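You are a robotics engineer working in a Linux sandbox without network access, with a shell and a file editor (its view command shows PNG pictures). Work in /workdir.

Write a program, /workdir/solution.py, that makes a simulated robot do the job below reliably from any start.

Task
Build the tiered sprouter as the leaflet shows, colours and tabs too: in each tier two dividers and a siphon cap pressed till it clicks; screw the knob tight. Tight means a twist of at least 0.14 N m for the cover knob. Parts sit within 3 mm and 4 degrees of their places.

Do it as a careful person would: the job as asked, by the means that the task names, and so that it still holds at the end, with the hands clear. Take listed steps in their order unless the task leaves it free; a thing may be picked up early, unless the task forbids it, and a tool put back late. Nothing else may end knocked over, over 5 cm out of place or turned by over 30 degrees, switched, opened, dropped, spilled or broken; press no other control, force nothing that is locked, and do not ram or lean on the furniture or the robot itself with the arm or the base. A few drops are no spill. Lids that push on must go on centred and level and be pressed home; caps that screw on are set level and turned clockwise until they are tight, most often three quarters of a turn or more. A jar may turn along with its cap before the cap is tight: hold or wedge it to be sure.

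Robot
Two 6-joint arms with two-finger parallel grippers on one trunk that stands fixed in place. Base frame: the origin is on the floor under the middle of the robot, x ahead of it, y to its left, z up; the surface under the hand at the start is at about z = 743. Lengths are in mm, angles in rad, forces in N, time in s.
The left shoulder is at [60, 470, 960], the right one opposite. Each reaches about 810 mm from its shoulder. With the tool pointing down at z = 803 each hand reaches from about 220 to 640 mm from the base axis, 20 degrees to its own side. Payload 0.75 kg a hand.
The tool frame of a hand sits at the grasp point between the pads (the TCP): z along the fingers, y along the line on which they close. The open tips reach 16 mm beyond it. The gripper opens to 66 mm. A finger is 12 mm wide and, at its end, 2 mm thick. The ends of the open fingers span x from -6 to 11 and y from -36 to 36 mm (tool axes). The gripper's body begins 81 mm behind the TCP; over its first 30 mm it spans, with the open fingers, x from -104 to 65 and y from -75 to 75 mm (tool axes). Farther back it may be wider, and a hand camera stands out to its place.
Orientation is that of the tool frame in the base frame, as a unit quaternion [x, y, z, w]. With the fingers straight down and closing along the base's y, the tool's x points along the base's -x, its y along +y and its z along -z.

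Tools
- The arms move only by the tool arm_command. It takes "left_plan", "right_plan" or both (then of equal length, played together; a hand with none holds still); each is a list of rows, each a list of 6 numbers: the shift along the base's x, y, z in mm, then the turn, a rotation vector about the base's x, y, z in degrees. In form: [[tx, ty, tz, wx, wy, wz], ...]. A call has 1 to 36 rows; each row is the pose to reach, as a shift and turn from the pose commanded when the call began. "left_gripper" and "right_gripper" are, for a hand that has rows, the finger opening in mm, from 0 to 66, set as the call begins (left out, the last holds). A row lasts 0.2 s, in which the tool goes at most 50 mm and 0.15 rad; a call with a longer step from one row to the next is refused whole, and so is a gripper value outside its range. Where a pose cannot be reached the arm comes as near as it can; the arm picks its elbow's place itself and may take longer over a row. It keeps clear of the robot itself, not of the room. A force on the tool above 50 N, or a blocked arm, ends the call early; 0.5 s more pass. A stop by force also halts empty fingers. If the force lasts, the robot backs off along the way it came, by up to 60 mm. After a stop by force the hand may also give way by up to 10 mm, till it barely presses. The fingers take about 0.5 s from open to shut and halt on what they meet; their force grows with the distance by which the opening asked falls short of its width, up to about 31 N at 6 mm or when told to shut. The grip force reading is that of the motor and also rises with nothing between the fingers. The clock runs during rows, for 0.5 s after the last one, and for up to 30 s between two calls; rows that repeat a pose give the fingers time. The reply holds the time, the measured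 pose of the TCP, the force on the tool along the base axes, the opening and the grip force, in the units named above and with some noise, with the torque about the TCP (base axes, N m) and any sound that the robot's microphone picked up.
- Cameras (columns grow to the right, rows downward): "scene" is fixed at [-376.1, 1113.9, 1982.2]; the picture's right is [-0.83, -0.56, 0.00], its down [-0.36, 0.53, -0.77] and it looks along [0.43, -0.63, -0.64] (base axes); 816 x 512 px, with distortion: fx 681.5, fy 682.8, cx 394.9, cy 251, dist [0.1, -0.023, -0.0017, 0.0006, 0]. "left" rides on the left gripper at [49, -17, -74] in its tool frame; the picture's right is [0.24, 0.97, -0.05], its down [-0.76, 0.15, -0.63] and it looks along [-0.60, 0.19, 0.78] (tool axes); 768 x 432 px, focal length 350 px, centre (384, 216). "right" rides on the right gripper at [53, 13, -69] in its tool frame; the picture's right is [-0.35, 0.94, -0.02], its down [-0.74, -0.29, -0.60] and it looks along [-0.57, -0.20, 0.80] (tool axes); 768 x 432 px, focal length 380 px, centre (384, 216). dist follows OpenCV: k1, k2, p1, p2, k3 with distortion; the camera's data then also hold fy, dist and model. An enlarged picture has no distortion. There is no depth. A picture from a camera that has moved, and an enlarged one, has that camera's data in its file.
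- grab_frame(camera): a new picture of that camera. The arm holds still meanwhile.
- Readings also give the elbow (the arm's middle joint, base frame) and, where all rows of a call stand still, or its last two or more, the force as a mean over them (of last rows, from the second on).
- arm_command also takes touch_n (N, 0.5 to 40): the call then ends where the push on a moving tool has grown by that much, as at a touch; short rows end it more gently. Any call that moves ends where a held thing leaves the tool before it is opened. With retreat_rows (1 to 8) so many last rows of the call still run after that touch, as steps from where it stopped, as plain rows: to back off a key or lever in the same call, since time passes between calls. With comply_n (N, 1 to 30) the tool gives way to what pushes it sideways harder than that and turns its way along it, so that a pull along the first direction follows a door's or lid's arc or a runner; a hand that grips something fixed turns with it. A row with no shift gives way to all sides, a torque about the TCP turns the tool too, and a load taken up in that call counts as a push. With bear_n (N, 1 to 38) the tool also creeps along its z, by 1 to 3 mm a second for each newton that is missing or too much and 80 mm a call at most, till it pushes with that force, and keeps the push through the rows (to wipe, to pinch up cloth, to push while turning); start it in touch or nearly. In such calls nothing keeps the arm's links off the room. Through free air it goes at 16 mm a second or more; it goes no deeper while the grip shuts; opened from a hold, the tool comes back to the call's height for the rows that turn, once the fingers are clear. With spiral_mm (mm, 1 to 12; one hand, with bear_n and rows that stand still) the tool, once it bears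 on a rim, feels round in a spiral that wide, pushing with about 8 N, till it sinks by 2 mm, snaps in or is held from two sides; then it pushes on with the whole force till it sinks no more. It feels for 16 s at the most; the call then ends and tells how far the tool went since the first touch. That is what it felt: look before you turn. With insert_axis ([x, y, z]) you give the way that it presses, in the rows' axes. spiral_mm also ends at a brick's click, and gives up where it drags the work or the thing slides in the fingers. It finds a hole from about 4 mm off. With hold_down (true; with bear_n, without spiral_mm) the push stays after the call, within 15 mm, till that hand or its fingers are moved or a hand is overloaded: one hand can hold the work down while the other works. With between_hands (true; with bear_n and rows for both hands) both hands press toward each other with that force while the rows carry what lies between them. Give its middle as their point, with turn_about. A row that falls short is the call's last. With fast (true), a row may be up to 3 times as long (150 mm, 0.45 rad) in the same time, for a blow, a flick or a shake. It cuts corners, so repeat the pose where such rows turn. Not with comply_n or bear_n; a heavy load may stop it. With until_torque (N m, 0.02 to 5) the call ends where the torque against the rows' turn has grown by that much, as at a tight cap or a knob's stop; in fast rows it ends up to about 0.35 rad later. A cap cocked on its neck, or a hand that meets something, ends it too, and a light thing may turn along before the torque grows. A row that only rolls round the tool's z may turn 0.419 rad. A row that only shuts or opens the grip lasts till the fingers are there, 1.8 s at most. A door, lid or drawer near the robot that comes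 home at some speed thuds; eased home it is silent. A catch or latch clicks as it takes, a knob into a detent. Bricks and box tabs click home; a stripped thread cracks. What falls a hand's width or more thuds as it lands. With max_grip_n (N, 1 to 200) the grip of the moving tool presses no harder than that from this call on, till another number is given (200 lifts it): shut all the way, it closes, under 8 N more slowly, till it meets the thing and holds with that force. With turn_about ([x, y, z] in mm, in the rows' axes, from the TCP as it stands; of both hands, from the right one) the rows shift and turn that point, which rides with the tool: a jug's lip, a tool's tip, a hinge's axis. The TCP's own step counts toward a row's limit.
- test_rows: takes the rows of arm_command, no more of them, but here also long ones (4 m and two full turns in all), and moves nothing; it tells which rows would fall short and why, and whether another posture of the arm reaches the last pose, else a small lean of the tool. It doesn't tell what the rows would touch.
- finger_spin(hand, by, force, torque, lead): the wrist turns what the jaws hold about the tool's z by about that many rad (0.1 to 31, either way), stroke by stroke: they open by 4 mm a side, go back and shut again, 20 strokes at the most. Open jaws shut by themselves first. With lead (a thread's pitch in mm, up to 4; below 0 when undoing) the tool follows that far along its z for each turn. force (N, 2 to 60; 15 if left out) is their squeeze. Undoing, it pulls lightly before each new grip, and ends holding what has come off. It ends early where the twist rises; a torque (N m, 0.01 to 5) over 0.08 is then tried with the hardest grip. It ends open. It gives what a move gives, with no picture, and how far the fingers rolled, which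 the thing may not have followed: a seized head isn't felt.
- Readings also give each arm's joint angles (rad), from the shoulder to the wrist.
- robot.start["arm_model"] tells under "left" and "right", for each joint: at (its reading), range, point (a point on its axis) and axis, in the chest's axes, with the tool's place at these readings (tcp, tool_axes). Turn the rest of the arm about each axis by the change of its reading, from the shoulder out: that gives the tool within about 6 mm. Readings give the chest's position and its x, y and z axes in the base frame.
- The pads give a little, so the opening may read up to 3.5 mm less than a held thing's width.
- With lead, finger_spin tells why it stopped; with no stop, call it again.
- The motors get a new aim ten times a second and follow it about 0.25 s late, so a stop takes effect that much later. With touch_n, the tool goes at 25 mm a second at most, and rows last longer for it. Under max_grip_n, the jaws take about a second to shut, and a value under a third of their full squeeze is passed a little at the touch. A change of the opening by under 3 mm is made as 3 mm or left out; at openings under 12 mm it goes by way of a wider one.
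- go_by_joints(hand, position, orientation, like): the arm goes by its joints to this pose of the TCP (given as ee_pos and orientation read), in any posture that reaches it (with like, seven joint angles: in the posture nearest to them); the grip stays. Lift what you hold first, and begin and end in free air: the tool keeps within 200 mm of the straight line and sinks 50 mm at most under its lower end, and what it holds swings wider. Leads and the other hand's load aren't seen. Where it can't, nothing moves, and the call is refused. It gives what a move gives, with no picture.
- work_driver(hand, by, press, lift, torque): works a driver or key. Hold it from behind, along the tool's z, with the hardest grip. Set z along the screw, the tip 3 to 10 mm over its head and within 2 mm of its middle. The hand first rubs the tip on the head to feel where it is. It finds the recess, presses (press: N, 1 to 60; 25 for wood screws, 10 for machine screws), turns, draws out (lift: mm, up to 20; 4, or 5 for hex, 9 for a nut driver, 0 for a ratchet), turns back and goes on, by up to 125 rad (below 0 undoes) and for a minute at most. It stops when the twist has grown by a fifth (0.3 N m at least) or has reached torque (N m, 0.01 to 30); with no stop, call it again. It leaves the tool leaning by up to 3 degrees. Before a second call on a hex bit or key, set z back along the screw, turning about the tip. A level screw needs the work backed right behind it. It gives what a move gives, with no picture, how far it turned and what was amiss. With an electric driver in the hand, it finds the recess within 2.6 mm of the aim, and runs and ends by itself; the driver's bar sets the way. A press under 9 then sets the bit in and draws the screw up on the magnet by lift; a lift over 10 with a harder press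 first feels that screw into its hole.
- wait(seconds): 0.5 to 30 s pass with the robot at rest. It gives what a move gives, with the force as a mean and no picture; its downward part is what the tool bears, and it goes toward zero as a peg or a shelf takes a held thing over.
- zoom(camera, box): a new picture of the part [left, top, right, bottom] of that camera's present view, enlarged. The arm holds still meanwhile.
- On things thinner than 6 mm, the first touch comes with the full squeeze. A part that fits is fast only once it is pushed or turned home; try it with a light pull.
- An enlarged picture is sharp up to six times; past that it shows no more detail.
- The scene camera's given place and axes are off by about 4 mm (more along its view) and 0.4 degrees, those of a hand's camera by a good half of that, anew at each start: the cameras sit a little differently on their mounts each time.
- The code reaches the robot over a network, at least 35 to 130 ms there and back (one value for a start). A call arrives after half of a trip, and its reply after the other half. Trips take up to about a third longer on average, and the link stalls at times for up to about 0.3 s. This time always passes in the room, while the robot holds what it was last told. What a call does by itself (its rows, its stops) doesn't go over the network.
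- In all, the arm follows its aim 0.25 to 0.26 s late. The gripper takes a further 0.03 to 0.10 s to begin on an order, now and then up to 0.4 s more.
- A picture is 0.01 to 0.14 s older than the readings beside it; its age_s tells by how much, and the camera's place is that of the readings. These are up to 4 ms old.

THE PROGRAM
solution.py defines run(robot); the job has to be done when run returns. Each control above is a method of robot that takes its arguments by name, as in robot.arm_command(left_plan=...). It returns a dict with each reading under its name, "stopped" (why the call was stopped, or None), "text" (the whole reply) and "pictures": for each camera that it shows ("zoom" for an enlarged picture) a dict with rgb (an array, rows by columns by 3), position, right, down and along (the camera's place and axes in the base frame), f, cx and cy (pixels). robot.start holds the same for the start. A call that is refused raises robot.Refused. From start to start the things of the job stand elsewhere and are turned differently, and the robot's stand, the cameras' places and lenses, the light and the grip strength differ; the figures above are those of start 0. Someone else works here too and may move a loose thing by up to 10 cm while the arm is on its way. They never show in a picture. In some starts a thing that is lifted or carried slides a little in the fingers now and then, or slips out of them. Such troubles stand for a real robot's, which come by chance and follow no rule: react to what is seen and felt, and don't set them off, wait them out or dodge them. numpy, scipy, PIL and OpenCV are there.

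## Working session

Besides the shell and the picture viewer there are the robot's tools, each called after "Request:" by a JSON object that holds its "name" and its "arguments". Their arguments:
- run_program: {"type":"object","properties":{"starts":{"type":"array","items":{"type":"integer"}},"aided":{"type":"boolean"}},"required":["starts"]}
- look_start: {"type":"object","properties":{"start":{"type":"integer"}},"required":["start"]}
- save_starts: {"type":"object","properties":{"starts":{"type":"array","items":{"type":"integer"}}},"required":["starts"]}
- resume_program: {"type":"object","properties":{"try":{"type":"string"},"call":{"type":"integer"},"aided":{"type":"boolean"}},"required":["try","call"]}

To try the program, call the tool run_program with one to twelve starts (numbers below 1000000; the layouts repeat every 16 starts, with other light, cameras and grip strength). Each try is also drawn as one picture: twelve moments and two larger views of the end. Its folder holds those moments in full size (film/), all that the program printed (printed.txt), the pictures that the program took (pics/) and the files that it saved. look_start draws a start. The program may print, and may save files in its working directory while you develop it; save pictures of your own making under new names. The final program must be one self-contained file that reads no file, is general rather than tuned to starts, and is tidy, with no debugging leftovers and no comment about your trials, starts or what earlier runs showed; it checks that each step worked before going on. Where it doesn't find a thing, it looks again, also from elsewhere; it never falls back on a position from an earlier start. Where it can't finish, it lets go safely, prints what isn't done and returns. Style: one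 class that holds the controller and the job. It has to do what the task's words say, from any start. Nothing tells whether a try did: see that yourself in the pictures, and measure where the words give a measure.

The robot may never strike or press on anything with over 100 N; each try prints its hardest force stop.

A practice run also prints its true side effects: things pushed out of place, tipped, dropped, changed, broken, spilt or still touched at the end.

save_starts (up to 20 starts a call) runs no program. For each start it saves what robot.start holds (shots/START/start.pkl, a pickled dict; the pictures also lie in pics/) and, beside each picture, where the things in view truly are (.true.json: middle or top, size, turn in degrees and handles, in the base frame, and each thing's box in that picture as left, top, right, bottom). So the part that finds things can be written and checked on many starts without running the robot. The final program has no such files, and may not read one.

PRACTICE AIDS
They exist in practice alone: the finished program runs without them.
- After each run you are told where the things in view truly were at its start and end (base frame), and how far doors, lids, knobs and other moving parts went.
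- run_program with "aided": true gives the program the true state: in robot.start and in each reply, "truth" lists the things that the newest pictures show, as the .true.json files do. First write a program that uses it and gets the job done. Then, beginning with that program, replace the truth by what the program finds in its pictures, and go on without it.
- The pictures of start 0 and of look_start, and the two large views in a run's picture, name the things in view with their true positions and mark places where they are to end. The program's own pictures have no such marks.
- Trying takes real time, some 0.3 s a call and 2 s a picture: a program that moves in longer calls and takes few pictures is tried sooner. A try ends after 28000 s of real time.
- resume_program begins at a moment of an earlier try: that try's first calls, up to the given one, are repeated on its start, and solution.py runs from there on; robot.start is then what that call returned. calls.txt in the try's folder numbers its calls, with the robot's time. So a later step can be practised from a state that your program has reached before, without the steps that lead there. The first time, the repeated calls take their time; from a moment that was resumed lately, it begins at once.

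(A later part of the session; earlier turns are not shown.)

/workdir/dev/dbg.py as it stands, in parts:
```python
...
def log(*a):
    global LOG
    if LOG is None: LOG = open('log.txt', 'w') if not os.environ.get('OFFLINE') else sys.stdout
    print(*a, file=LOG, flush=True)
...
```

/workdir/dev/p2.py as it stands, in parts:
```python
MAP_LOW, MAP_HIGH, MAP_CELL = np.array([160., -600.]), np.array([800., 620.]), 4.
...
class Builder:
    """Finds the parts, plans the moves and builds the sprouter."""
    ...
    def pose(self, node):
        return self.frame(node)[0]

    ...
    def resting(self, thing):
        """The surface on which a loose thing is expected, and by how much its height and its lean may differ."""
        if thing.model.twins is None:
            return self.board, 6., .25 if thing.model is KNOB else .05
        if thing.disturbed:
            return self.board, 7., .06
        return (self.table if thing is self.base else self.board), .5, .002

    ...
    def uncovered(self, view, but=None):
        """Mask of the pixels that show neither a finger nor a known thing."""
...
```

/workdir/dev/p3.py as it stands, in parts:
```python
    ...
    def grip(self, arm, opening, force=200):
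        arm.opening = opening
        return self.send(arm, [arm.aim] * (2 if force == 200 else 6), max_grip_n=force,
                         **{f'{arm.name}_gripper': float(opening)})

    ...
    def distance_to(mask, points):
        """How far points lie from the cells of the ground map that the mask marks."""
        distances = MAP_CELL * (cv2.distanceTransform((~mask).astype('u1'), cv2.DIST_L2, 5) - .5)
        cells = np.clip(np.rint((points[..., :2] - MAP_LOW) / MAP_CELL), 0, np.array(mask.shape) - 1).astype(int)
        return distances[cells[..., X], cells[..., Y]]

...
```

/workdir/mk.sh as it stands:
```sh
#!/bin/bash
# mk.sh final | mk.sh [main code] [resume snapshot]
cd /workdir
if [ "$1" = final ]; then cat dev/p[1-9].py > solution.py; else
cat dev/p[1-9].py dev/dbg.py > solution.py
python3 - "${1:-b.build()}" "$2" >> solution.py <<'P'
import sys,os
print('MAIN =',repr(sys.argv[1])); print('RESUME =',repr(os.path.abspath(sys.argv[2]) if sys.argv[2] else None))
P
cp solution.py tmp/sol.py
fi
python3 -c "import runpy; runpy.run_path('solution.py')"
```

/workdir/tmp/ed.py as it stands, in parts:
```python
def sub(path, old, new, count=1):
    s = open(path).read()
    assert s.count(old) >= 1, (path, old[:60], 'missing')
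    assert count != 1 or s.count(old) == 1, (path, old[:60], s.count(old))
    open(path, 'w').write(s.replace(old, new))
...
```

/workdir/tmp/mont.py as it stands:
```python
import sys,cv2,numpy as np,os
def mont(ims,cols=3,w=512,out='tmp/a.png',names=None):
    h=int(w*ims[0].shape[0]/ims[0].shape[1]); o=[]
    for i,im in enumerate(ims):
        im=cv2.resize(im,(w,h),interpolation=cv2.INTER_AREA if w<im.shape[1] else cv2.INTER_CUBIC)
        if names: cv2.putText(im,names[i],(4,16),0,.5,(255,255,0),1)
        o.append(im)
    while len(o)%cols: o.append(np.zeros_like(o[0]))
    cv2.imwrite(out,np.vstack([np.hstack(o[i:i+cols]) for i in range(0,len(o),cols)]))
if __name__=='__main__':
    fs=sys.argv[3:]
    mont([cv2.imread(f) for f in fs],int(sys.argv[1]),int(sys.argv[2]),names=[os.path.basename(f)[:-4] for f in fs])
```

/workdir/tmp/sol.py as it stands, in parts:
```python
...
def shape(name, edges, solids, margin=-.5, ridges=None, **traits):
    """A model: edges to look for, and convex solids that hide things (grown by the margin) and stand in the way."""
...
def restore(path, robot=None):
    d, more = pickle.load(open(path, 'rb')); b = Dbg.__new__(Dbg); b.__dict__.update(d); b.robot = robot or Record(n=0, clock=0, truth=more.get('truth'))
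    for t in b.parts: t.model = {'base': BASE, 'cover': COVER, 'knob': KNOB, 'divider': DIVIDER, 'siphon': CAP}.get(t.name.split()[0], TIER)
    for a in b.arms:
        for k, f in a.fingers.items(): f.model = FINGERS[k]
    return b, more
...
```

```bash
cd /workdir && cat dev/p5.py dev/p6.py dev/dbg.py
```

```text
    # ------------------------------------------------------------ choosing grips and places

    def holds(self, thing):
        """Ways to take a thing as it lies: tool poses in its frame, and the width that each spans."""
        model, pose = thing.model, self.pose(thing)
        if model.twins is not None or lean(pose) < .3:
            return self.sized(model.grips) @ shift(*-TIP), np.full(len(model.grips), model.across * self.size())
        tilts = np.arange(-45, 46, 7.5)
        heading = np.arctan2(pose[Y, Z], pose[X, Z])
        yaws = around(16 if lean(pose) > 2.8 else 4 if abs(lean(pose) - pi / 2) < .3 else 2)
        tips = shift((5 * abs(np.sin(radians(tilts))) - 6) * np.tan(radians(tilts))) @ pinches(shift(z=-6), tilts)
        grips = product(inv(pose) @ shift(*self.middle(thing)), turn(Z, heading + yaws), tips @ shift(*-TIP))
        return grips, np.where(abs(grips[:, Z, Y]) > .7, model.height, model.across) * self.size()

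    @staticmethod
    def in_hand(thing, grips):
        """The grips, with a round thing's frame turned about its axis so that it lines up with the fingers."""
        if thing.model.twins is not None:
            return grips
        roll = np.where(abs(grips[:, Z, Y]) > .7, np.arctan2(grips[:, Y, Z], grips[:, X, Z]),
                        np.arctan2(-grips[:, X, Y], grips[:, Y, Y]))
        return turn(Z, -roll) @ grips

    def effort(self, arm, poses):
        """The cost of holding the tool at the poses and a little above them."""
        return (self.solve(arm, poses)[1] + self.solve(arm, shift(z=45) @ poses)[1]) / 2 + 2 * (pi - lean(poses)) ** 2

    def crowding(self, arm, poses, opening, thing):
        fingers, body = self.clearance(arm, poses, opening, ignore=[thing, self.other(arm)])
        return (np.maximum(7 - fingers, 0) / 4) ** 3 + (np.maximum(16 - body, 0) / 8) ** 3

    def plan(self, thing, goals, costs=0., limit=25.):
        """The cheapest way to carry the thing to one of the goal poses, or None."""
        takes, widths = self.holds(thing)
        grips, best = self.in_hand(thing, takes), Record(cost=limit, arm=None)
        gapes = widths + thing.model.gape - thing.model.across
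        for arm, gape in [(arm, gape) for arm in self.arms for gape in set(gapes)]:
            taking = np.where(gapes == gape, self.effort(arm, self.pose(thing) @ takes), np.inf)
            usable = np.flatnonzero(taking < best.cost)
            taking[usable] += self.crowding(arm, self.pose(thing) @ takes[usable], gape, thing)
            usable = np.argsort(taking)[:min((taking < best.cost).sum(), 12000 // len(goals))]
            leaves = product(goals, grips[usable])
            totals = self.effort(arm, leaves) + (np.resize(costs, len(goals))[:, None] + taking[usable]).ravel()
            for batch in np.array_split(np.argsort(totals), len(totals) // 60 + 1):
                if not len(batch) or totals[batch[0]] >= best.cost:
                    break
                totals[batch] += self.crowding(arm, leaves[batch], gape, thing)
                if totals[batch].min() < best.cost:
                    goal, grip = divmod(batch[totals[batch].argmin()], len(usable))
                    best = Record(cost=totals[batch].min(), arm=arm, thing=thing, goal=goals[goal], gape=gape,
                                  take=takes[usable[grip]], grip=grips[usable[grip]], width=widths[usable[grip]])
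        return best if best.arm else None

    def room_round(self, points, but):
        """How far points lie, seen from above, from all known things but one."""
        taken = np.zeros(CELLS.shape[:2], 'u1')
        for thing in self.known():
            if thing is not but:
                fill_hull(taken, ((apply(self.placing(thing), thing.model.corners)[:, :2] - MAP_LOW) / MAP_CELL)[:, ::-1], 1)
        return self.distance_to(taken > 0, points)

    def free_spots(self, thing, arms):
        """A few places on even, bare ground in easy reach of the arms."""
        kinds = self.ground_votes.argmax(0)
        even = np.maximum(self.distance_to(kinds != TABLE, CELLS), self.distance_to(kinds != BOARD, CELLS))
        cost = (6 * ramp(even, 30, 8) ** 2 + 3 * ramp(self.room_round(CELLS, thing), 90, 0) ** 2
                + 9 * ramp(self.beyond(CELLS), 0, 60) ** 2 + norm(CELLS - self.middle(thing)[:2], axis=2) / 400)
        for arm in arms:
            cost += ((norm(CELLS - arm.shoulder[:2], axis=2) - 390) / 130) ** 2
        cost[even < 10] = np.inf
        spots, costs = [], []
        while len(spots) < 5 and np.isfinite(cost).any():
            cell = np.unravel_index(cost.argmin(), cost.shape)
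            spots.append(shift(*CELLS[cell], self.level(self.board if kinds[cell] == BOARD else self.table)))
            costs.append(cost[cell])
            cost[norm(CELLS - CELLS[cell], axis=2) < 45] = np.inf
        return np.reshape(spots, (-1, 4, 4)), np.array(costs)

    def site_cost(self, poses):
        """How awkward it would be for the arms to build on a base at these poses."""
        left, right = (poses[:, :2, 3] - arm.shoulder[:2] for arm in self.arms)
        crosswise = abs((unit(right) * poses[:, :2, X]).sum(1))
        rim = apply(self.placing(self.base, poses), np.vstack([rounded(78, 58, 6, 0)[::4], circle(58, 0, count=4)]))
        return ((np.maximum(norm(left, axis=1) - 510, 0) / 35) ** 2 + (np.maximum(norm(right, axis=1) - 560, 0) / 70) ** 2
                + (np.maximum(norm(right, axis=1) - 540, 0) * crosswise / 25) ** 2
                + 4 * ramp(self.room_round(rim, self.base).min(1), 35, 0) ** 2)

    def sites(self):
        """Poses for the base on bare table, and their costs."""
        here = self.pose(self.base)
        under = depth_in(BASE, apply(inv(self.placing(self.base)), np.dstack([CELLS, CELLS[..., 0] * 0 + here[Z, 3]]))) < 10
        blocked = (self.ground_votes.argmax(0) != TABLE) & ~under | (self.ground_votes.argmax(0) == BOARD) & ~under
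        blocked = cv2.morphologyEx(blocked.astype('u1'), cv2.MORPH_OPEN, np.ones((5, 5))) > 0
        poses = product(shift(*np.meshgrid(np.arange(280, 520, 10), np.arange(-100, 130, 10)), here[Z, 3]),
                        turn(Z, around(24)))
        corners = apply(self.placing(self.base, poses), block(np.linspace(-78, 78, 9), np.linspace(-58, 58, 7), (0,)))
        costs = (self.site_cost(poses) + 20 * ramp(self.distance_to(blocked, corners).min(1), 14, -2) ** 2
                 + 20 * ramp(self.beyond(poses[:, :3, 3]), -55, -20) ** 2
                 + norm(poses[:, :3, 3] - here[:3, 3], axis=1) / 200 + .3 * (1 - poses[:, :3, X] @ here[:3, X]))
        order = np.argsort(costs)[:40]
        return poses[order], costs[order]

    # ------------------------------------------------------------ handling

    def make_way(self, arm, pose):
        """Takes the other hand away if it is near the pose."""
        if norm(apply(self.pose(self.other(arm)), (0, 0, -90))[:2] - apply(pose, (0, 0, -90))[:2]) < 200:
            self.park(self.other(arm))

    def pick(self, move):
        """Takes the thing and lifts it. False if it has gone from its place or isn't in the fingers."""
        arm, thing = move.arm, move.thing
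        self.make_way(arm, self.pose(thing) @ move.take)
        self.travel(arm, shift(z=55) @ self.pose(thing) @ move.take, OPEN)
        for height in (24, 0):
            if not self.track(thing, [self.look(arm, [thing])], (1.5, 1.5, .3, 0, 0, .02), .5):
                self.lose(thing)
                return False
            self.glide(arm, shift(z=height) @ self.pose(thing) @ move.take, tries=3, tolerance=.8, opening=move.gape)
        self.grip(arm, 0)
        if abs(arm.width - move.width) > max(2, .15 * move.width):
            self.grip(arm, move.gape)
            self.glide(arm, shift(z=40) @ self.pose(arm))
            self.lose(thing)
            return False
        arm.held = move.thing
        self.put(thing, arm, self.pose(arm) @ inv(move.grip), (1.5, .4, 2, .03, .04, .02), apply(self.pose(arm), TIP))
        self.glide(arm, shift(z=30) @ self.pose(arm))
        return self.holding(move)

    def holding(self, move):
        """Whether the thing is still between the fingers."""
        if move.arm.held and move.arm.width < .5 * move.width:
            move.arm.held = None
            self.lose(move.thing)
        return move.arm.held is not None

    def carrying(self, move, pose):
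        """The tool's pose that gives the held thing this one."""
        return pose @ inv(self.pose(move.thing)) @ self.pose(move.arm)

    def let_go(self, move, parent, pose, deviations):
        arm = move.arm
        self.follow(arm, [arm.joints], free=False)
        self.grip(arm, move.gape)
        arm.held = None
        self.put(move.thing, parent, pose, deviations)
        self.glide(arm, shift(z=45) @ self.pose(arm))

    def set_down(self, move, rest):
        """Puts the held thing on the ground at the goal, from where it settles into the resting pose."""
        arm, thing = move.arm, move.thing
        self.make_way(arm, self.carrying(move, move.goal))
        self.travel(arm, self.carrying(move, shift(z=18) @ move.goal))
        if not self.holding(move):
            return False
        self.track(thing, [self.look(arm, [thing])], SLIDE)
        self.glide(arm, self.carrying(move, shift(z=6) @ move.goal))
        self.glide(arm, self.carrying(move, shift(z=-1.5) @ move.goal), .1, free=False)
        surface, rise, tipped = self.resting(thing)
        self.let_go(move, surface, rest, (3, 3, min(rise, 1.5), .005, .005, .05))
        self.anchor(thing, arm.camera)
        self.grip(arm, OPEN)
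        if not self.track(thing, [self.look(arm, [thing])], least=.7):
            self.lose(thing)
        return thing.known

    def watch(self, move, support):
        """Measures with both cameras how the thing stands to its support."""
        views = [self.look(arm, [support, move.thing], 8) for arm in (self.other(move.arm), move.arm)]
        self.loosen(self.base, (.5, .5, 0, 0, 0, .005))
        if not self.track(support, views, least=.45):
            return False
        return any(self.track(move.thing, views, factor * SLIDE, .5) for factor in (1, 5))

    def lower(self, move, support, place):
        """Brings the held thing down to its place on the support, correcting it before each narrow part of the way."""
        arm, thing = move.arm, move.thing

        def goal(height):
            return self.pose(support) @ shift(z=height * self.size()) @ place

        self.travel(arm, self.carrying(move, goal(thing.model.pauses[0] + 14)))
        for height in thing.model.pauses:
            for attempt in range(7):
                if not (self.holding(move) and self.watch(move, support)):
                    return False
                miss = change_between(self.pose(thing), goal(height))
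                aside = norm(miss[:2]) + thing.model.radius * abs(miss[5]) / 2
                if aside < .5 + .1 * attempt and abs(miss[Z]) < 2 and norm(miss[3:5]) < .025:
                    break
                self.glide(arm, self.carrying(move, goal(height)), .15, tries=3, tolerance=.4)
        self.glide(arm, self.carrying(move, goal(0)), .08, push=4, free=False)
        return self.holding(move) and self.watch(move, support)

    def misfit(self, thing, support, place):
        """How far the thing is from its place, and by what angle."""
        miss = change_between(self.pose(thing), self.pose(support) @ place)
        return norm(miss[:3]), norm(miss[3:5] if thing.model.twins is None else miss[3:])

    def seat(self, move, support):
        """Sets the held thing into its place and lets it go. Tells whether it then sits right."""
        arm, thing = move.arm, move.thing
        for _ in range(4):
            lowered = self.lower(move, support, move.place)
            if not arm.held:
                return False
            if lowered and self.misfit(thing, support, move.place)[0] < (7 if thing.model is CAP else 2.5):
                break
            self.glide(arm, shift(z=thing.model.pauses[0] + 8) @ self.pose(arm), .15)
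        else:
            raise GiveUp(f'the {thing.name} does not go in')
        if thing.model is CAP:
            for push in (12, 20, 28, 34):
                self.follow(arm, [arm.joints], push=push, free=False)
                if 'click' in self.reply['text']:
                    break
        self.let_go(move, support, self.pose(support) @ move.place, (.7, .7, .7, .008, .008, .008))
        self.grip(arm, OPEN)
        self.watch(move, support)
        distance, angle = self.misfit(thing, support, move.place)
        return distance < 2 and angle < .05

    # ------------------------------------------------------------ the job

    def place_base(self):
        """Moves the base, if need be, to where both hands can work on it."""
        for _ in range(5):
            if not self.find(self.base):
                continue
            sites, costs = self.sites()
            if self.site_cost(self.pose(self.base)[None])[0] < costs[0] + .5:
                return
            move = self.plan(self.base, sites, costs)
            if not move or (self.pick(move) and self.set_down(move, move.goal)):
                return
        raise GiveUp('the base was not found')

    def restage(self, thing):
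        """Moves a round thing to a handy spot: upright if it can be, else lying so that it can be stood up next."""
        arm = self.nearest_arm(self.middle(thing))
        spots, costs = self.free_spots(thing, [arm])
        leans = radians([0, -8, 8, -16, 16, -90, 90, -105, 105])
        goals = product(spots, turn(Z, around(12)), turn(Y, leans))
        lying = lean(goals) > 1
        stances = np.where(lying[:, None, None], turn(Y, np.resize(np.sign(leans) * pi / 2, len(goals))), UPRIGHT)
        rests = goals @ turn(Y, -np.resize(leans, len(goals))) @ stances
        for poses in (goals, rests):
            poses[:, Z, 3] += poses[:, Z, 3] - apply(self.placing(thing, poses), thing.model.corners)[..., Z].min(1)
        pointing = (unit(goals[:, :2, 3] - arm.shoulder[:2]) * goals[:, :2, Z]).sum(1)
        costs = np.repeat(costs, 12 * len(leans)) + 15 * (lean(goals) - lean(rests)) ** 2 + lying * (9 + pointing)
        move = self.plan(thing, goals, costs, 50)
        if not move:
            raise GiveUp(f'the {thing.name} cannot be reached')
        if self.pick(move):
            self.set_down(move, rests[abs(goals - move.goal).sum((1, 2)).argmin()])

    def add(self, choices, support, place):
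        """Fits one of the choices at a place on the support."""
        for _ in range(8):
            loose = [thing for thing in choices if not thing.fitted]
            moves = []
            for thing in self.known(loose) or loose[:1]:
                if self.find(thing) and lean(self.pose(thing)) < .3:
                    twins = turn(Z, around(24)) if thing.model.twins is None else thing.model.twins
                    moves.append(self.plan(thing, self.pose(support) @ self.sized(place) @ twins))
            move = min(filter(None, moves), key=lambda move: move.cost, default=None)
            if not move:
                for thing in self.known(loose)[:1]:
                    self.restage(thing)
                continue
            move.place = inv(self.pose(support)) @ move.goal
            watcher, point = self.other(move.arm), apply(self.placing(support), (0, 0, 35))
            self.make_way(watcher, shift(*point) @ DOWN)
            self.view_from(watcher, point, 290, 42, self.outward(watcher, point))
            self.track(support, [self.look(watcher, [support])])
            if self.pick(move) and self.seat(move, support):
                move.thing.fitted = True
                return
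        raise GiveUp(f'the {choices[0].model.name} could not be fitted')

    def steps(self):
        support, place = self.base, shift(z=36)
        for tier in self.tiers:
            yield [tier], support, place
            yield self.dividers, tier, shift(-SLOT_X, 0, 8)
            yield self.dividers, tier, shift(SLOT_X, 0, 8)
            yield self.caps, tier, shift(STEM_X, 0, 10)
            support, place = tier, shift(z=34) @ turn(Z, pi)
        yield [self.cover], support, place

    def build(self):
        self.begin()
        self.survey()
        self.place_base()
        for step in self.steps():
            self.add(*step)


def run(robot):
    Builder(robot).build()


# ======================================================== development only
import os, pickle, time, sys, traceback, copy
np.set_printoptions(precision=1, suppress=True, linewidth=200)
LOG = None
def log(*a):
    global LOG
    if LOG is None: LOG = open('log.txt', 'w') if not os.environ.get('OFFLINE') else sys.stdout
    print(*a, file=LOG, flush=True)
class Tap:
    def __init__(s, robot, n=0): s.r = robot; s.start = robot.start; s.Refused = robot.Refused; s.n = n; s.truth = robot.start.get('truth'); s.clock = 0
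    def __getattr__(s, name):
        def call(**kw):
            out = getattr(s.r, name)(**kw); s.n += 1; s.clock = out.get('clock', s.clock)
            if out.get('truth') and out['pictures']:
                new = out['truth']; many = ('bed divider', 'siphon cap')
                s.truth = new + [t for t in (s.truth or []) if not any(u['name'] == t['name'] and (t['name'] not in many or norm(np.subtract(u['centre'], t['centre'])) < 6) for u in new)]
            extra = [l for l in out['text'].split('\n') if not l.startswith(('clock', 'left', 'right', 'chest', 'truth'))] if not out['pictures'] else []
            if out.get('stopped') or extra: log(f'  #{s.n} {name}:', out.get('stopped'), ' | '.join(extra)[:400])
            return out
        return call
def overlay(b, sights, im=None):
    for s in sights:
        if not hasattr(s.view, 'im'): s.view.im = np.ascontiguousarray((255 * np.clip(s.view.rgb[..., ::-1] / 255, 0, 1) ** .8).astype('u1'))
        s.view.pose = b.pose(s.view.arm.camera)
        for p, w in zip(project(s.view, apply(b.placing(s.thing), s.points))[0], s.weights):
            cv2.circle(s.view.im, tuple(np.clip(p * 16, -9e4, 9e4).astype(int).tolist()), 14, (255, 80, 0) if w > .5 else (255, 0, 255), -1, cv2.LINE_AA, 4)
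        cv2.imwrite(f'ov/{s.view.n:04d}.jpg', s.view.im)
TRUE = {'base': ('sprouter base', (0, -.9, 21)), 'cover': ('sprouter cover', (0, 0, 15.5)), 'knob': ('cover knob', (0, 0, 9.5)), 'divider': ('bed divider', (0, 0, 12)), 'siphon': ('siphon cap', (0, 0, 10))}
class Dbg(Builder):
    def snap(s, name, **more):
        d = {k: v for k, v in s.__dict__.items() if k not in ('robot', 'reply')}
        pickle.dump((d, more), open(f'snap/{name}.pkl', 'wb'))
    def look(s, arm, *a, **k):
        v = Builder.look(s, arm, *a, **k); v.n = s.robot.n
        s.snap(f'{v.n:04d}', arm=arm.name, f=v.f, centre=v.centre, truth=s.robot.truth)
        return v
    def off(s, thing):
        name, c = TRUE.get(thing.name.split()[0], (thing.name, (9, 0, 20)))
        p = apply(s.placing(thing), c); T = [t for t in (s.robot.truth or []) if t['name'] == name]
        if not T: return f'at {p}'
        t = min(T, key=lambda t: norm(p - t['centre'])); M = s.pose(thing); per = 360 if thing.model in (TIER, BASE) else 180
        dy = (np.degrees(np.arctan2(M[1, 0], M[0, 0])) - t['yaw'] + per / 2) % per - per / 2
        return f"at {p.round()} err {p - t['centre']}" + (f' yaw {dy:.1f}' if thing.model.twins is not None else '') + f" tilt {np.degrees(lean(M)):.1f}/{t.get('tilt')}"
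    def fit(s, thing, views, *a):
        t0 = time.process_time(); r = Builder.fit(s, thing, views, *a)
        if r.sights and os.path.isdir('ov'): overlay(s, r.sights)
        if thing.sized or r.quality < .6:
            log(f'  #{[v.n for v in views]} {"".join(v.arm.name[0] for v in views)} {thing.name}: q {r.quality:.2f} sc {r.score:.2f} sh {r.share:.2f} su {r.surprise:.0f} s {s.size():.3f}~{1e3 * s.covariance[0, 0] ** .5:.0f}', s.off(thing) if thing.sized else '')
        return r
    def check_mark(s, thing, view):
        was = thing.checked; r = Builder.check_mark(s, thing, view)
        if not was and thing.checked: log('    mark', thing.name, np.round(r, 2).tolist(), thing.checked)
        return r
    def plan(s, thing, goals, *a):
        t0 = time.process_time(); m = Builder.plan(s, thing, goals, *a)
        if m: log(f'    plan {thing.name}: {m.arm.name} cost {m.cost:.1f} tilts {180 - np.degrees(lean(s.pose(thing) @ m.take)):.0f} {180 - np.degrees(lean(m.goal @ m.grip)):.0f} w {m.width:.1f} goal {m.goal[:3, 3].round()} lean {np.degrees(lean(m.goal)):.0f} yaw {np.degrees(np.arctan2(m.goal[1, 0], m.goal[0, 0])):.0f} cpu {time.process_time() - t0:.1f}')
        else: log('    plan', thing.name, None)
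        return m
    def glide(s, arm, pose, *a, **k):
        n = s.robot.n; r = Builder.glide(s, arm, pose, *a, **k); m = change_between(pose, s.pose(arm))
        log(f'    glide x{s.robot.n - n} off {m[:3]} {np.degrees(m[3:])} F {arm.force} w {arm.width}')
        return r
    def watch(s, move, support):
        r = Builder.watch(s, move, support); m = change_between(move.place, inv(s.pose(support)) @ s.pose(move.thing))
        log(f'    watch {r} off {m[:3]} {np.degrees(m[3:])} inhand {s.state[move.thing.at] * np.repeat([1, 57.3], 3)}')
        return r
    def report(s):
        T = {}
        for t in s.known(): log('   =', t.name, t.checked, s.off(t), 'axis yaw', round(np.degrees(np.arctan2(*s.pose(t)[1::-1, 2]))) if t.model.twins is None else '')
        log('   unknown', [t.name for t in s.parts if not t.known])
def traced(name, snap=False):
    f = getattr(Builder, name, None)
    if f is None: return
    def g(s, *a, **k):
        brief = lambda v: v.name if hasattr(v, 'name') else [brief(w) for w in v] if isinstance(v, list) and len(v) < 4 else v[:3, 3].round().tolist() if np.ndim(v) == 2 and np.shape(v) == (4, 4) else np.round(v, 2).tolist() if isinstance(v, (int, float, tuple)) or (isinstance(v, np.ndarray) and v.size < 4) else v if isinstance(v, str) else '.'
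        n = s.robot.n; log(f'#{n} t={s.robot.clock:.0f} cpu={time.process_time():.0f} {name}', *[brief(v) for v in a])
        if snap: s.snap(f'{name}_{n:04d}')
        r = f(s, *a, **k)
        if isinstance(r, (bool, np.bool_)) and not r: log(f'  #{s.robot.n} {name} FAILED')
        return r
    setattr(Dbg, name, g)
def restore(path, robot=None):
    d, more = pickle.load(open(path, 'rb')); b = Dbg.__new__(Dbg); b.__dict__.update(d); b.robot = robot or Record(n=0, clock=0, truth=more.get('truth'))
    for t in b.parts: t.model = {'base': BASE, 'cover': COVER, 'knob': KNOB, 'divider': DIVIDER, 'siphon': CAP}.get(t.name.split()[0], TIER)
    for a in b.arms:
        for k, f in a.fingers.items(): f.model = FINGERS[k]
    return b, more
def run(robot):
    os.makedirs('ov', exist_ok=True); os.makedirs('snap', exist_ok=True); cv2.setNumThreads(1)
    if RESUME:
        b = restore(RESUME, Tap(robot, int(RESUME[-8:-4])))[0]; b.read(robot.start)
    else: b = Dbg(Tap(robot))
    try: exec(MAIN, {**globals(), "b": b})
    except Exception: log(traceback.format_exc()); print(traceback.format_exc()[-700:])
    b.snap(f'end_{b.robot.n:04d}'); log('END', b.robot.n, b.robot.clock, 'cpu', time.process_time())
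for n in 'search inspect view_from park pick set_down lower let_go lose restage'.split(): traced(n)
for n in 'survey place_base add seat'.split(): traced(n, True)
```

```bash
cd /workdir && grep -n "place_base" runs/015_start0/log.txt | head -3; awk '/place_base/{f=1} f' runs/015_start0/log.txt | head -70; tail -30 runs/015_start0/calls.txt | cut -c1-220
```

```text
224:#52 t=129 cpu=36 place_base
351:  File "solution.py", line 1439, in place_base
#52 t=129 cpu=36 place_base
    plan base: left cost 0.8 tilts 0 0 w 5.5 goal [350.  40. 745.] lean 0 yaw 150 cpu 0.0
#52 t=129 cpu=36 pick .
  #[54] l base: q 0.00 sc 0.01 sh 0.50 su 0 s 0.998~2 at [463.  69. 766.] err [75.7 24.   0.7] yaw 2.0 tilt 0.1/0
#54 t=135 cpu=36 lose base
  #54 pick FAILED
#54 t=135 cpu=36 search ['base'] .
#54 t=135 cpu=36 view_from left [462.31, 68.54, 752.67] 330 68
  #[56] l orange tier: q 0.83 sc 0.90 sh 0.76 su 1 s 0.997~2 at [ 535. -190.  772.] err [ 1.5  0.2 -0.2] yaw -0.0 tilt 0.3/0
  #[56] l green tier: q 0.89 sc 0.91 sh 0.52 su 4 s 0.997~2 at [491. 278. 772.] err [ 1.9 -1.2  0.3] yaw 0.3 tilt 0.1/0
#56 t=137 cpu=39 view_from left [420.0, 10.0, 752.37] 330 68
  #[58] l orange tier: q 0.88 sc 0.92 sh 0.93 su 1 s 0.997~2 at [ 536. -190.  772.] err [ 1.6  0.2 -0.2] yaw -0.0 tilt 0.3/0
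#58 t=142 cpu=41 view_from right [580.0, -10.0, 752.47] 330 68
  #[60] r orange tier: q 0.89 sc 0.91 sh 0.56 su 2 s 0.997~2 at [ 536. -190.  772.] err [ 1.6  0.2 -0.3] yaw -0.0 tilt 0.3/0
#60 t=148 cpu=43 view_from right [330.0, -10.0, 752.34] 330 68
  #[62] r orange tier: q 0.85 sc 0.92 sh 0.90 su 1 s 0.997~2 at [ 536. -190.  772.] err [ 1.8  0.4 -0.2] yaw -0.0 tilt 0.3/0
  #[62] r cover: q 1.00 sc 0.69 sh 1.00 su 0 s 0.997~2 at [360. 253. 768.] err [ 1.5 -0.4  1.3] yaw 0.2 tilt 0.1/0
  #[62] r green tier: q 0.86 sc 0.90 sh 0.62 su 1 s 0.997~2 at [491. 278. 772.] err [ 1.9 -1.1  0.4] yaw 0.3 tilt 0.1/0
  #[62] r base: q 0.93 sc 0.84 sh 1.00 su 7 s 0.997~2 at [390.  49. 760.] err [ 3.   3.7 -4.7] yaw 0.6 tilt 2.1/0
#62 t=154 cpu=45 inspect base
#62 t=154 cpu=45 view_from left [389.29, 48.24, 760.24] 270 45 [-2.56, 0.59]
  #[64] l base: q 0.71 sc 0.70 sh 0.77 su 14 s 0.997~2 at [389.  47. 763.] err [ 2.3  1.9 -2. ] yaw 0.2 tilt 0.7/0
#64 t=160 cpu=45 view_from left [389.29, 48.24, 760.24] 270 45 [-1.66, 1.49]
  #[66] l base: q 0.71 sc 0.72 sh 0.82 su 9 s 0.997~2 at [389.  47. 763.] err [ 2.   1.6 -2.3] yaw 0.3 tilt 0.4/0
#66 t=163 cpu=46 view_from left [389.29, 48.24, 760.24] 270 45 [-3.46, -0.31]
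  #[68] l base: q 0.64 sc 0.70 sh 0.86 su 4 s 0.997~2 at [389.  47. 762.] err [ 2.2  1.6 -3. ] yaw 0.3 tilt 0.6/0
    mark base [0.0, 1.0] True
    plan base: left cost 0.4 tilts 1 0 w 5.5 goal [350.  40. 741.] lean 0 yaw 150 cpu 0.0
#68 t=167 cpu=46 pick .
  #[70] l base: q 0.93 sc 0.72 sh 0.34 su 8 s 0.997~2 at [389.  46. 763.] err [ 2.5  1.1 -2.2] yaw 0.1 tilt 0.5/0
    glide x3 off [-1.1  0.1  0.1] [ 0.2 -0.2  0.1] F [ 7.7 -8.2 -2.5] w 26.1
  #[74] l base: q 0.87 sc 0.66 sh 0.24 su 0 s 0.997~2 at [389.  46. 763.] err [ 2.3  1.2 -2.1] yaw 0.1 tilt 0.5/0
    glide x2 off [-0.8  0.1 -0.9] [ 0.3 -0.1 -0.1] F [-3.2  2.1  2.1] w 26.1
    glide x1 off [-0.6  0.1 -1.8] [0.3 0.4 0.1] F [ 0.3 -0.3 -4.2] w 25.7
#79 t=183 cpu=46 lose base
  #79 pick FAILED
#79 t=183 cpu=46 search ['base'] .
#79 t=183 cpu=46 view_from left [388.55, 45.73, 751.71] 330 68
  #[81] l orange tier: q 0.85 sc 0.91 sh 0.93 su 1 s 0.997~2 at [ 536. -190.  771.] err [ 2.  -0.1 -0.9] yaw -0.0 tilt 0.3/0
  #[81] l yellow tier: q 0.86 sc 0.79 sh 0.86 su 4 s 0.997~2 at [ 378. -219.  772.] err [ 1.8  0.3 -0.4] yaw -0.6 tilt 0.1/0
#81 t=186 cpu=48 view_from left [420.0, 10.0, 751.45] 330 68
  #[83] l orange tier: q 0.88 sc 0.92 sh 0.93 su 1 s 0.997~2 at [ 536. -190.  771.] err [ 2.  -0.2 -1.1] yaw -0.0 tilt 0.3/0
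#83 t=190 cpu=50 view_from right [330.0, -10.0, 751.53] 330 68
  #[85] r orange tier: q 0.83 sc 0.91 sh 0.84 su 0 s 0.997~2 at [ 536. -190.  771.] err [ 2.  -0.1 -1.1] yaw -0.0 tilt 0.3/0
  #[85] r cover: q 0.99 sc 0.68 sh 1.00 su 2 s 0.997~2 at [360. 252. 768.] err [ 1.7 -0.7  0.5] yaw 0.2 tilt 0.1/0
  #[85] r green tier: q 0.89 sc 0.91 sh 0.62 su 0 s 0.997~2 at [491. 278. 771.] err [ 2.1 -1.5 -0.5] yaw 0.3 tilt 0.1/0
  #[85] r base: q 0.92 sc 0.83 sh 1.00 su 6 s 0.997~2 at [389.  47. 760.] err [ 3.2  3.3 -4.9] yaw 0.4 tilt 1.7/0
#85 t=194 cpu=53 inspect base
#85 t=194 cpu=53 view_from left [388.4, 46.81, 760.12] 270 45 [-2.56, 0.58]
  #[87] l base: q 0.73 sc 0.70 sh 0.79 su 9 s 0.997~2 at [389.  46. 762.] err [ 2.6  1.9 -2.7] yaw 0.1 tilt 0.5/0
#87 t=200 cpu=53 view_from left [388.4, 46.81, 760.12] 270 45 [-1.66, 1.48]
  #[89] l base: q 0.69 sc 0.74 sh 0.82 su 7 s 0.997~2 at [388.  46. 762.] err [ 2.4  1.7 -2.8] yaw 0.3 tilt 0.2/0
#89 t=202 cpu=53 view_from left [388.4, 46.81, 760.12] 270 45 [-3.46, -0.32]
  #[91] l base: q 0.66 sc 0.71 sh 0.86 su 4 s 0.997~2 at [389.  46. 762.] err [ 2.6  1.8 -3.3] yaw 0.2 tilt 0.5/0
    mark base [0.0, 1.0] True
    plan base: left cost 0.4 tilts 0 0 w 5.5 goal [350.  40. 741.] lean 0 yaw 150 cpu 0.0
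#91 t=207 cpu=53 pick .
  #[93] l base: q 0.93 sc 0.73 sh 0.34 su 7 s 0.997~2 at [389.  46. 762.] err [ 2.6  1.6 -2.5] yaw 0.1 tilt 0.4/0
    glide x2 off [-0.4  0.6 -0.8] [ 0.3 -0.2 -0.2] F [-0.4  0.   2. ] w 25.7
  #[96] l base: q 0.85 sc 0.67 sh 0.24 su 0 s 0.997~2 at [389.  46. 762.] err [ 2.8  2.3 -2.5] yaw 0.1 tilt 0.4/0
    glide x1 off [ 0.3  0.6 -0.6] [ 0.5 -0.4  0.1] F [-0.5  0.3  2.1] w 25.7
    glide x1 off [-1.   0.5 -2.1] [ 0.4  0.3 -0. ] F [-0.9  1.5 -3.5] w 25.7
#100 t=220 cpu=54 lose base
  #100 pick FAILED
#100 t=220 cpu=54 search ['base'] .
#100 t=220 cpu=54 view_from left [388.05, 45.77, 751.41] 330 68
  #[102] l orange tier: q 0.86 sc 0.92 sh 0.93 su 1 s 0.997~2 at [ 536. -190.  771.] err [ 2.1 -0.5 -1.2] yaw -0.0 tilt 0.3/0
  #[102] l yellow tier: q 0.86 sc 0.80 sh 0.86 su 5 s 0.997~2 at [ 378. -219.  771.] err [ 1.8 -0.1 -0.6] yaw -0.5 tilt 0.1/0
#102 t=223 cpu=56 view_from left [420.0, 10.0, 751.23] 330 68
  #[104] l orange tier: q 0.87 sc 0.91 sh 0.90 su 0 s 0.997~2 at [ 536. -191.  771.] err [ 2.1 -0.5 -1.3] yaw -0.0 tilt 0.4/0
114 247.2 s zoom
115 249.1 s arm_command
116 250.3 s arm_command
117 251.5 s arm_command
118 251.6 s zoom
119 253.4 s arm_command
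120 254.8 s arm_command
121 256.0 s arm_command
122 257.8 s arm_command
123 259.8 s arm_command
124 262.2 s arm_command
125 262.3 s grab_frame
126 266.4 s arm_command
127 266.5 s grab_frame
128 269.8 s arm_command
129 269.9 s grab_frame
130 276.2 s arm_command
131 276.3 s zoom
132 278.8 s arm_command
133 278.8 s zoom
134 283.3 s arm_command
135 283.4 s zoom
136 286.4 s arm_command
137 286.5 s zoom
138 288.4 s arm_command
139 288.4 s zoom
140 290.3 s arm_command
141 291.5 s arm_command
142 292.7 s arm_command
143 294.7 s arm_command
```

```bash
cd /workdir && cat tmp/ed.py && python3 - <<'E'
import sys; sys.path.insert(0,'tmp')
from ed import *
sub('dev/dbg.py', "    def watch(s, move, support):", """    def grip(s, arm, *a, **k):
        r = Builder.grip(s, arm, *a, **k); log(f'    #{s.robot.n} grip {a} w {arm.width} N {s.reply[arm.name + "_grasp_force"]} F {arm.force}')
        return r
    def watch(s, move, support):""")
E
./mk.sh "b.place_base()
for st in list(b.steps())[:4]: b.add(*st)" runs/015_start0/snap/place_base_0052.pkl; python3 tmp/mont.py 2 700 runs/015_start0/ov/0054.jpg runs/015_start0/ov/0062.jpg runs/015_start0/ov/0068.jpg runs/015_start0/ov/0074.jpg
```

```text
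def sub(path, old, new, count=1):
    s = open(path).read()
    assert s.count(old) >= 1, (path, old[:60], 'missing')
    assert count != 1 or s.count(old) == 1, (path, old[:60], s.count(old))
    open(path, 'w').write(s.replace(old, new))
def method(path, name, new):
    import re
    s = open(path).read()
    m = re.search(r'^( *)def %s\(.*?(?=^\1(?:def |@|# ---)|^\S|\Z)' % name, s, re.S | re.M)
    assert m, (path, name)
    body = m.group(0); tail = body[len(body.rstrip('\n')):]
    open(path, 'w').write(s[:m.start()] + (new.strip('\n') + tail if new else '') + s[m.end():])
```

View /workdir/tmp/a.png

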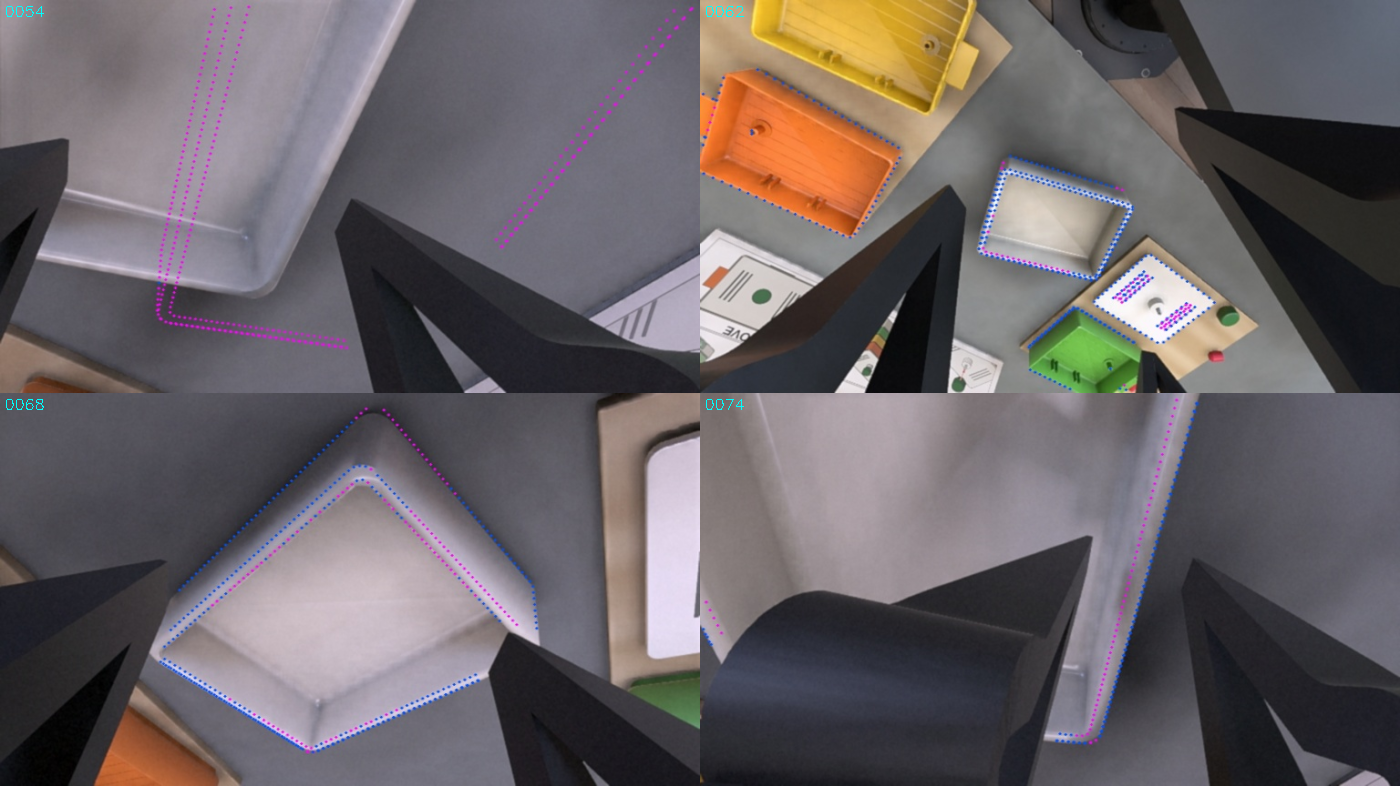

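Request:
{"name": "resume_program", "arguments": {"try": "015_start0", "call": 52, "aided": true}}

```text
start 0: the program ran to its end; ended at 271 s after 78 calls; force stops 0; side effects: none; picture: runs/016_start0/film.png
truly, at the start (base frame, mm): sprouter base middle [462.0, 69.0, 765.0], turned 125.0 degrees; green tier middle [489.0, 279.0, 772.0], turned 101.0 degrees; bed divider middle [414.0, -337.0, 764.0], turned 106.0 degrees; bed divider middle [419.0, -367.0, 764.0], turned 97.0 degrees; yellow tier middle [376.0, -219.0, 772.0], turned 115.0 degrees; bed divider middle [417.0, -414.0, 764.0], turned 99.0 degrees; bed divider middle [555.0, -330.0, 764.0], turned 99.0 degrees; orange tier middle [534.0, -190.0, 772.0], turned -73.0 degrees; bed divider middle [554.0, -377.0, 764.0], turned 105.0 degrees; bed divider middle [570.0, -402.0, 764.0], turned 101.0 degrees; sprouter cover middle [358.0, 253.0, 767.0], turned -78.0 degrees; siphon cap middle [483.0, 399.0, 760.0], turned -14.0 degrees; siphon cap middle [481.0, 463.0, 760.0], turned 129.0 degrees; siphon cap middle [340.0, 431.0, 760.0], turned -74.0 degrees; cover knob middle [285.0, 352.0, 761.0], turned -162.0 degrees; divider board middle [467.0, -269.0, 753.0], turned -81.0 degrees
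truly, at the end (base frame, mm): sprouter base middle [387.0, 44.0, 765.0], turned 123.0 degrees; green tier middle [489.0, 279.0, 772.0], turned 101.0 degrees; bed divider middle [414.0, -337.0, 764.0], turned 106.0 degrees; bed divider middle [419.0, -367.0, 764.0], turned 97.0 degrees; yellow tier middle [376.0, -219.0, 772.0], turned 115.0 degrees; bed divider middle [417.0, -414.0, 764.0], turned 99.0 degrees; bed divider middle [555.0, -330.0, 764.0], turned 99.0 degrees; orange tier middle [534.0, -190.0, 772.0], turned -73.0 degrees; bed divider middle [554.0, -377.0, 764.0], turned 105.0 degrees; bed divider middle [570.0, -402.0, 764.0], turned 101.0 degrees; sprouter cover middle [358.0, 253.0, 767.0], turned -78.0 degrees; siphon cap middle [483.0, 399.0, 760.0], turned -14.0 degrees; siphon cap middle [481.0, 463.0, 760.0], turned 129.0 degrees; siphon cap middle [340.0, 431.0, 760.0], turned -74.0 degrees; cover knob middle [285.0, 352.0, 761.0], turned -162.0 degrees; siphon board middle [413.0, 315.0, 748.0], turned -79.0 degrees
Traceback (most recent call last):
  File "solution.py", line 1601, in run
    try: exec(MAIN, {**globals(), "b": b})
         ~~~~^^^^^^^^^^^^^^^^^^^^^^^^^^^^^
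  File "<string>", line 1, in <module>
  File "solution.py", line 1586, in g
    r = f(s, *a, **k)
  File "solution.py", line 1439, in place_base
    raise GiveUp('the base was not found')
<run_path>.GiveUp: the base was not found
```

```bash
cd /workdir && grep -E "grip|base: q" runs/016_start0/log.txt | head -30; ls runs; grep -h -i "grip" runs/00[2-6]*/printed.txt | head -20 | cut -c1-200
```

```text
  #[54] l base: q 0.00 sc 0.00 sh 0.49 su 0 s 0.998~2 at [463.  69. 766.] err [76.1 24.1  0.7] yaw 2.3 tilt 0.1/0
  #[62] r base: q 0.91 sc 0.83 sh 1.00 su 6 s 0.997~2 at [390.  48. 761.] err [ 2.6  3.3 -3.9] yaw 0.4 tilt 1.8/0
  #[64] l base: q 0.72 sc 0.68 sh 0.79 su 12 s 0.996~2 at [389.  47. 764.] err [ 1.9  1.6 -1.2] yaw 0.2 tilt 0.7/0
  #[66] l base: q 0.66 sc 0.75 sh 0.82 su 7 s 0.997~2 at [389.  46. 763.] err [ 1.7  1.3 -1.6] yaw 0.3 tilt 0.4/0
  #[68] l base: q 0.65 sc 0.70 sh 0.85 su 4 s 0.997~2 at [389.  46. 762.] err [ 1.9  1.4 -2.6] yaw 0.3 tilt 0.6/0
  #[70] l base: q 0.92 sc 0.71 sh 0.33 su 7 s 0.997~2 at [389.  46. 763.] err [ 2.2  1.1 -1.9] yaw 0.1 tilt 0.5/0
  #[72] l base: q 0.84 sc 0.66 sh 0.24 su 0 s 0.997~2 at [390.  46. 763.] err [ 2.5  1.3 -1.8] yaw 0.2 tilt 0.5/0
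    #74 grip (0,) w 7.6 N 31.3 F [-5.6  4.7  3.5]
    #75 grip (np.float64(25.983190010736216),) w 25.7 N 0.1 F [-0.2  1.2  0.2]
  #[82] r base: q 0.91 sc 0.81 sh 1.00 su 7 s 0.996~2 at [390.  48. 760.] err [ 2.7  3.9 -5.2] yaw 0.6 tilt 2.0/0
  #[84] l base: q 0.72 sc 0.70 sh 0.80 su 10 s 0.996~2 at [389.  46. 762.] err [ 2.   2.5 -2.9] yaw 0.3 tilt 0.8/0
  #[86] l base: q 0.66 sc 0.74 sh 0.82 su 7 s 0.997~2 at [389.  46. 762.] err [ 1.8  2.3 -3. ] yaw 0.4 tilt 0.4/0
  #[88] l base: q 0.64 sc 0.68 sh 0.84 su 4 s 0.997~2 at [389.  46. 762.] err [ 2.   2.3 -3.3] yaw 0.3 tilt 0.6/0
  #[90] l base: q 0.92 sc 0.72 sh 0.34 su 6 s 0.996~2 at [389.  46. 762.] err [ 2.1  2.  -2.6] yaw 0.1 tilt 0.5/0
  #[92] l base: q 0.87 sc 0.66 sh 0.24 su 0 s 0.996~2 at [389.  46. 762.] err [ 2.1  2.5 -2.5] yaw 0.2 tilt 0.5/0
    #96 grip (0,) w 7.6 N 30.7 F [-0.1 -0.8 -0.4]
    #97 grip (np.float64(25.981808896681468),) w 25.7 N 0.1 F [-0.6  0.7 -3.3]
  #[104] r base: q 0.93 sc 0.82 sh 1.00 su 7 s 0.996~2 at [390.  47. 760.] err [ 2.7  2.5 -5.3] yaw 0.5 tilt 1.8/0
  #[106] l base: q 0.72 sc 0.69 sh 0.78 su 7 s 0.996~2 at [389.  46. 762.] err [ 2.1  1.3 -3.3] yaw 0.3 tilt 0.8/0
  #[108] l base: q 0.74 sc 0.76 sh 0.81 su 6 s 0.996~2 at [389.  46. 762.] err [ 2.   1.1 -3.5] yaw 0.4 tilt 0.5/0
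  #[110] l base: q 0.60 sc 0.69 sh 0.85 su 3 s 0.996~2 at [389.  46. 761.] err [ 2.1  1.2 -3.7] yaw 0.3 tilt 0.6/0
  #[112] l base: q 0.73 sc 0.74 sh 0.96 su 3 s 0.996~2 at [389.  46. 762.] err [ 1.8  1.  -2.8] yaw 0.3 tilt 0.4/0
  #[114] l base: q 0.70 sc 0.69 sh 0.89 su 2 s 0.996~2 at [389.  46. 762.] err [ 1.9  0.8 -2.7] yaw 0.3 tilt 0.4/0
  #[116] l base: q 0.66 sc 0.75 sh 0.81 su 3 s 0.996~2 at [389.  46. 762.] err [ 1.8  0.8 -2.8] yaw 0.3 tilt 0.4/0
  #[118] l base: q 0.62 sc 0.70 sh 0.88 su 3 s 0.996~2 at [389.  46. 762.] err [ 2.   0.8 -3.1] yaw 0.3 tilt 0.5/0
  #[120] l base: q 0.92 sc 0.72 sh 0.34 su 5 s 0.996~2 at [389.  46. 762.] err [ 2.   0.8 -2.6] yaw 0.1 tilt 0.4/0
  #[124] l base: q 0.87 sc 0.66 sh 0.23 su 0 s 0.996~2 at [389.  46. 762.] err [ 1.8  1.1 -2.6] yaw 0.1 tilt 0.4/0
    #128 grip (0,) w 7.6 N 30.7 F [-1.3  0.1 -0.2]
    #129 grip (np.float64(25.980270030420343),) w 25.7 N 0.2 F [-0.1  0.1 -3.4]
002_start2
003_start8
005_start0
006_start0
006_start1
006_start13
006_start2
007_start0
008_start0
009_start0
010_start0
010_start1
010_start13
010_start2
011_start0
011_start1
011_start13
011_start2
012_start0
013_start0
013_start1
013_start10
013_start14
013_start19
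013_start7
014_start113
014_start114
014_start115
014_start116
014_start117
014_start118
014_start119
014_start120
014_start122
014_start123
014_start125
014_start126
015_start0
016_start0
```

```bash
cd /workdir && python3 - <<'E'
import sys; sys.path.insert(0,'tmp')
from ed import *
sub('dev/p3.py', "distances = MAP_CELL * (cv2.distanceTransform((~mask).astype('u1'), cv2.DIST_L2, 5) - .5)", "distances = MAP_CELL * (np.minimum(cv2.distanceTransform((~mask).astype('u1'), cv2.DIST_L2, 5), 500) - .5)")
sub('dev/p5.py', "if abs(arm.width - move.width) > max(2, .15 * move.width):", "if not max(.4 * move.width, move.width - 4) < arm.width < 1.05 * move.width + 2.8:")
sub('dev/p2.py', """        if thing.disturbed:
            return self.board, 7., .06
        return (self.table if thing is self.base else self.board), .5, .002""", """        if thing is self.base:
            return self.table, .5, .002
        return (self.board, 7., .06) if thing.disturbed else (self.board, .5, .002)""")
E
cat > tmp/vw.py <<'E'
# helpers: load a snapshot + its picture as a view
import os, sys, glob, json; os.environ['OFFLINE']='1'; sys.path.insert(0,'/workdir/tmp')
from sol import *
def load(run, n):
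    run = run if run.startswith('/') else '/workdir/runs/' + run
    b, more = restore(f'{run}/snap/{n:04d}.pkl'); return b, view_of(b, run, n, more)
def view_of(b, run, n, more=None):
    run = run if run.startswith('/') else '/workdir/runs/' + run
    more = more or pickle.load(open(f'{run}/snap/{n:04d}.pkl', 'rb'))[1]
    arm = b.left if more['arm'] == 'left' else b.right
    rgb = cv2.imread(f'{run}/raw/{n:04d}.png')[..., ::-1]
    v = Record(arm=arm, n=n, pose=b.pose(arm.camera), f=more['f'], centre=more['centre'], size=rgb.shape[1::-1], rgb=cv2.GaussianBlur(rgb.astype('f4'), (0, 0), .7) * arm.gains)
    return v
E
ls runs/016_start0 runs/016_start0/pics | head -30; ls runs/015_start0/pics | head -5; du -sh runs; df -h . | tail -1
```

```text
runs/016_start0:
calls.txt
film
film.png
log.txt
ov
pics
printed.txt
snap
solution.py

runs/016_start0/pics:
069_left.json
069_left.png
072_zoom.json
072_zoom.png
074_left.json
074_left.png
077_left.json
077_left.png
079_right.json
079_right.png
082_right.json
082_right.png
084_zoom.json
084_zoom.png
087_zoom.json
087_zoom.png
089_zoom.json
089_zoom.png
000_left.json
000_left.png
000_right.json
000_right.png
000_scene.json
2.3G	runs
/dev/vda        252G  4.2G   78G   6% /
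```

```bash
cd /workdir && python3 - <<'E'
import sys; sys.path.insert(0,'tmp')
from ed import *
sub('tmp/vw.py', "rgb = cv2.imread(f'{run}/raw/{n:04d}.png')[..., ::-1]", """snaps = sorted(int(os.path.basename(p)[:4]) for p in glob.glob(f'{run}/snap/[0-9]*.pkl'))
    pics = sorted(glob.glob(f'{run}/pics/*.png'), key=lambda p: int(os.path.basename(p).split('_')[0]))[-len(snaps):]
    rgb = cv2.imread(pics[snaps.index(n)])[..., ::-1]""")
E
cat > tmp/t1.py <<'E'
from vw import *
b, v = load('016_start0', 72)
m = b.uncovered(v, b.base)
im = (255*(np.clip(v.rgb[..., ::-1]/255,0,1))**.5).astype('u1').copy()
cs,_ = cv2.findContours(m, cv2.RETR_LIST, cv2.CHAIN_APPROX_NONE); cv2.drawContours(im, cs, -1, (0,255,0))
cv2.imwrite('/workdir/tmp/a.png', im); print(b.left.width, v.f, v.centre, b.left.camera.home.round(2).tolist())
E
cd tmp && python3 t1.py
```

```text
26.1 438.7 [480.3 270. ] [[0.24, -0.76, -0.6, 49.28], [0.97, 0.15, 0.19, -16.68], [-0.05, -0.63, 0.78, -76.11], [0.0, 0.0, 0.0, 1.0]]
```

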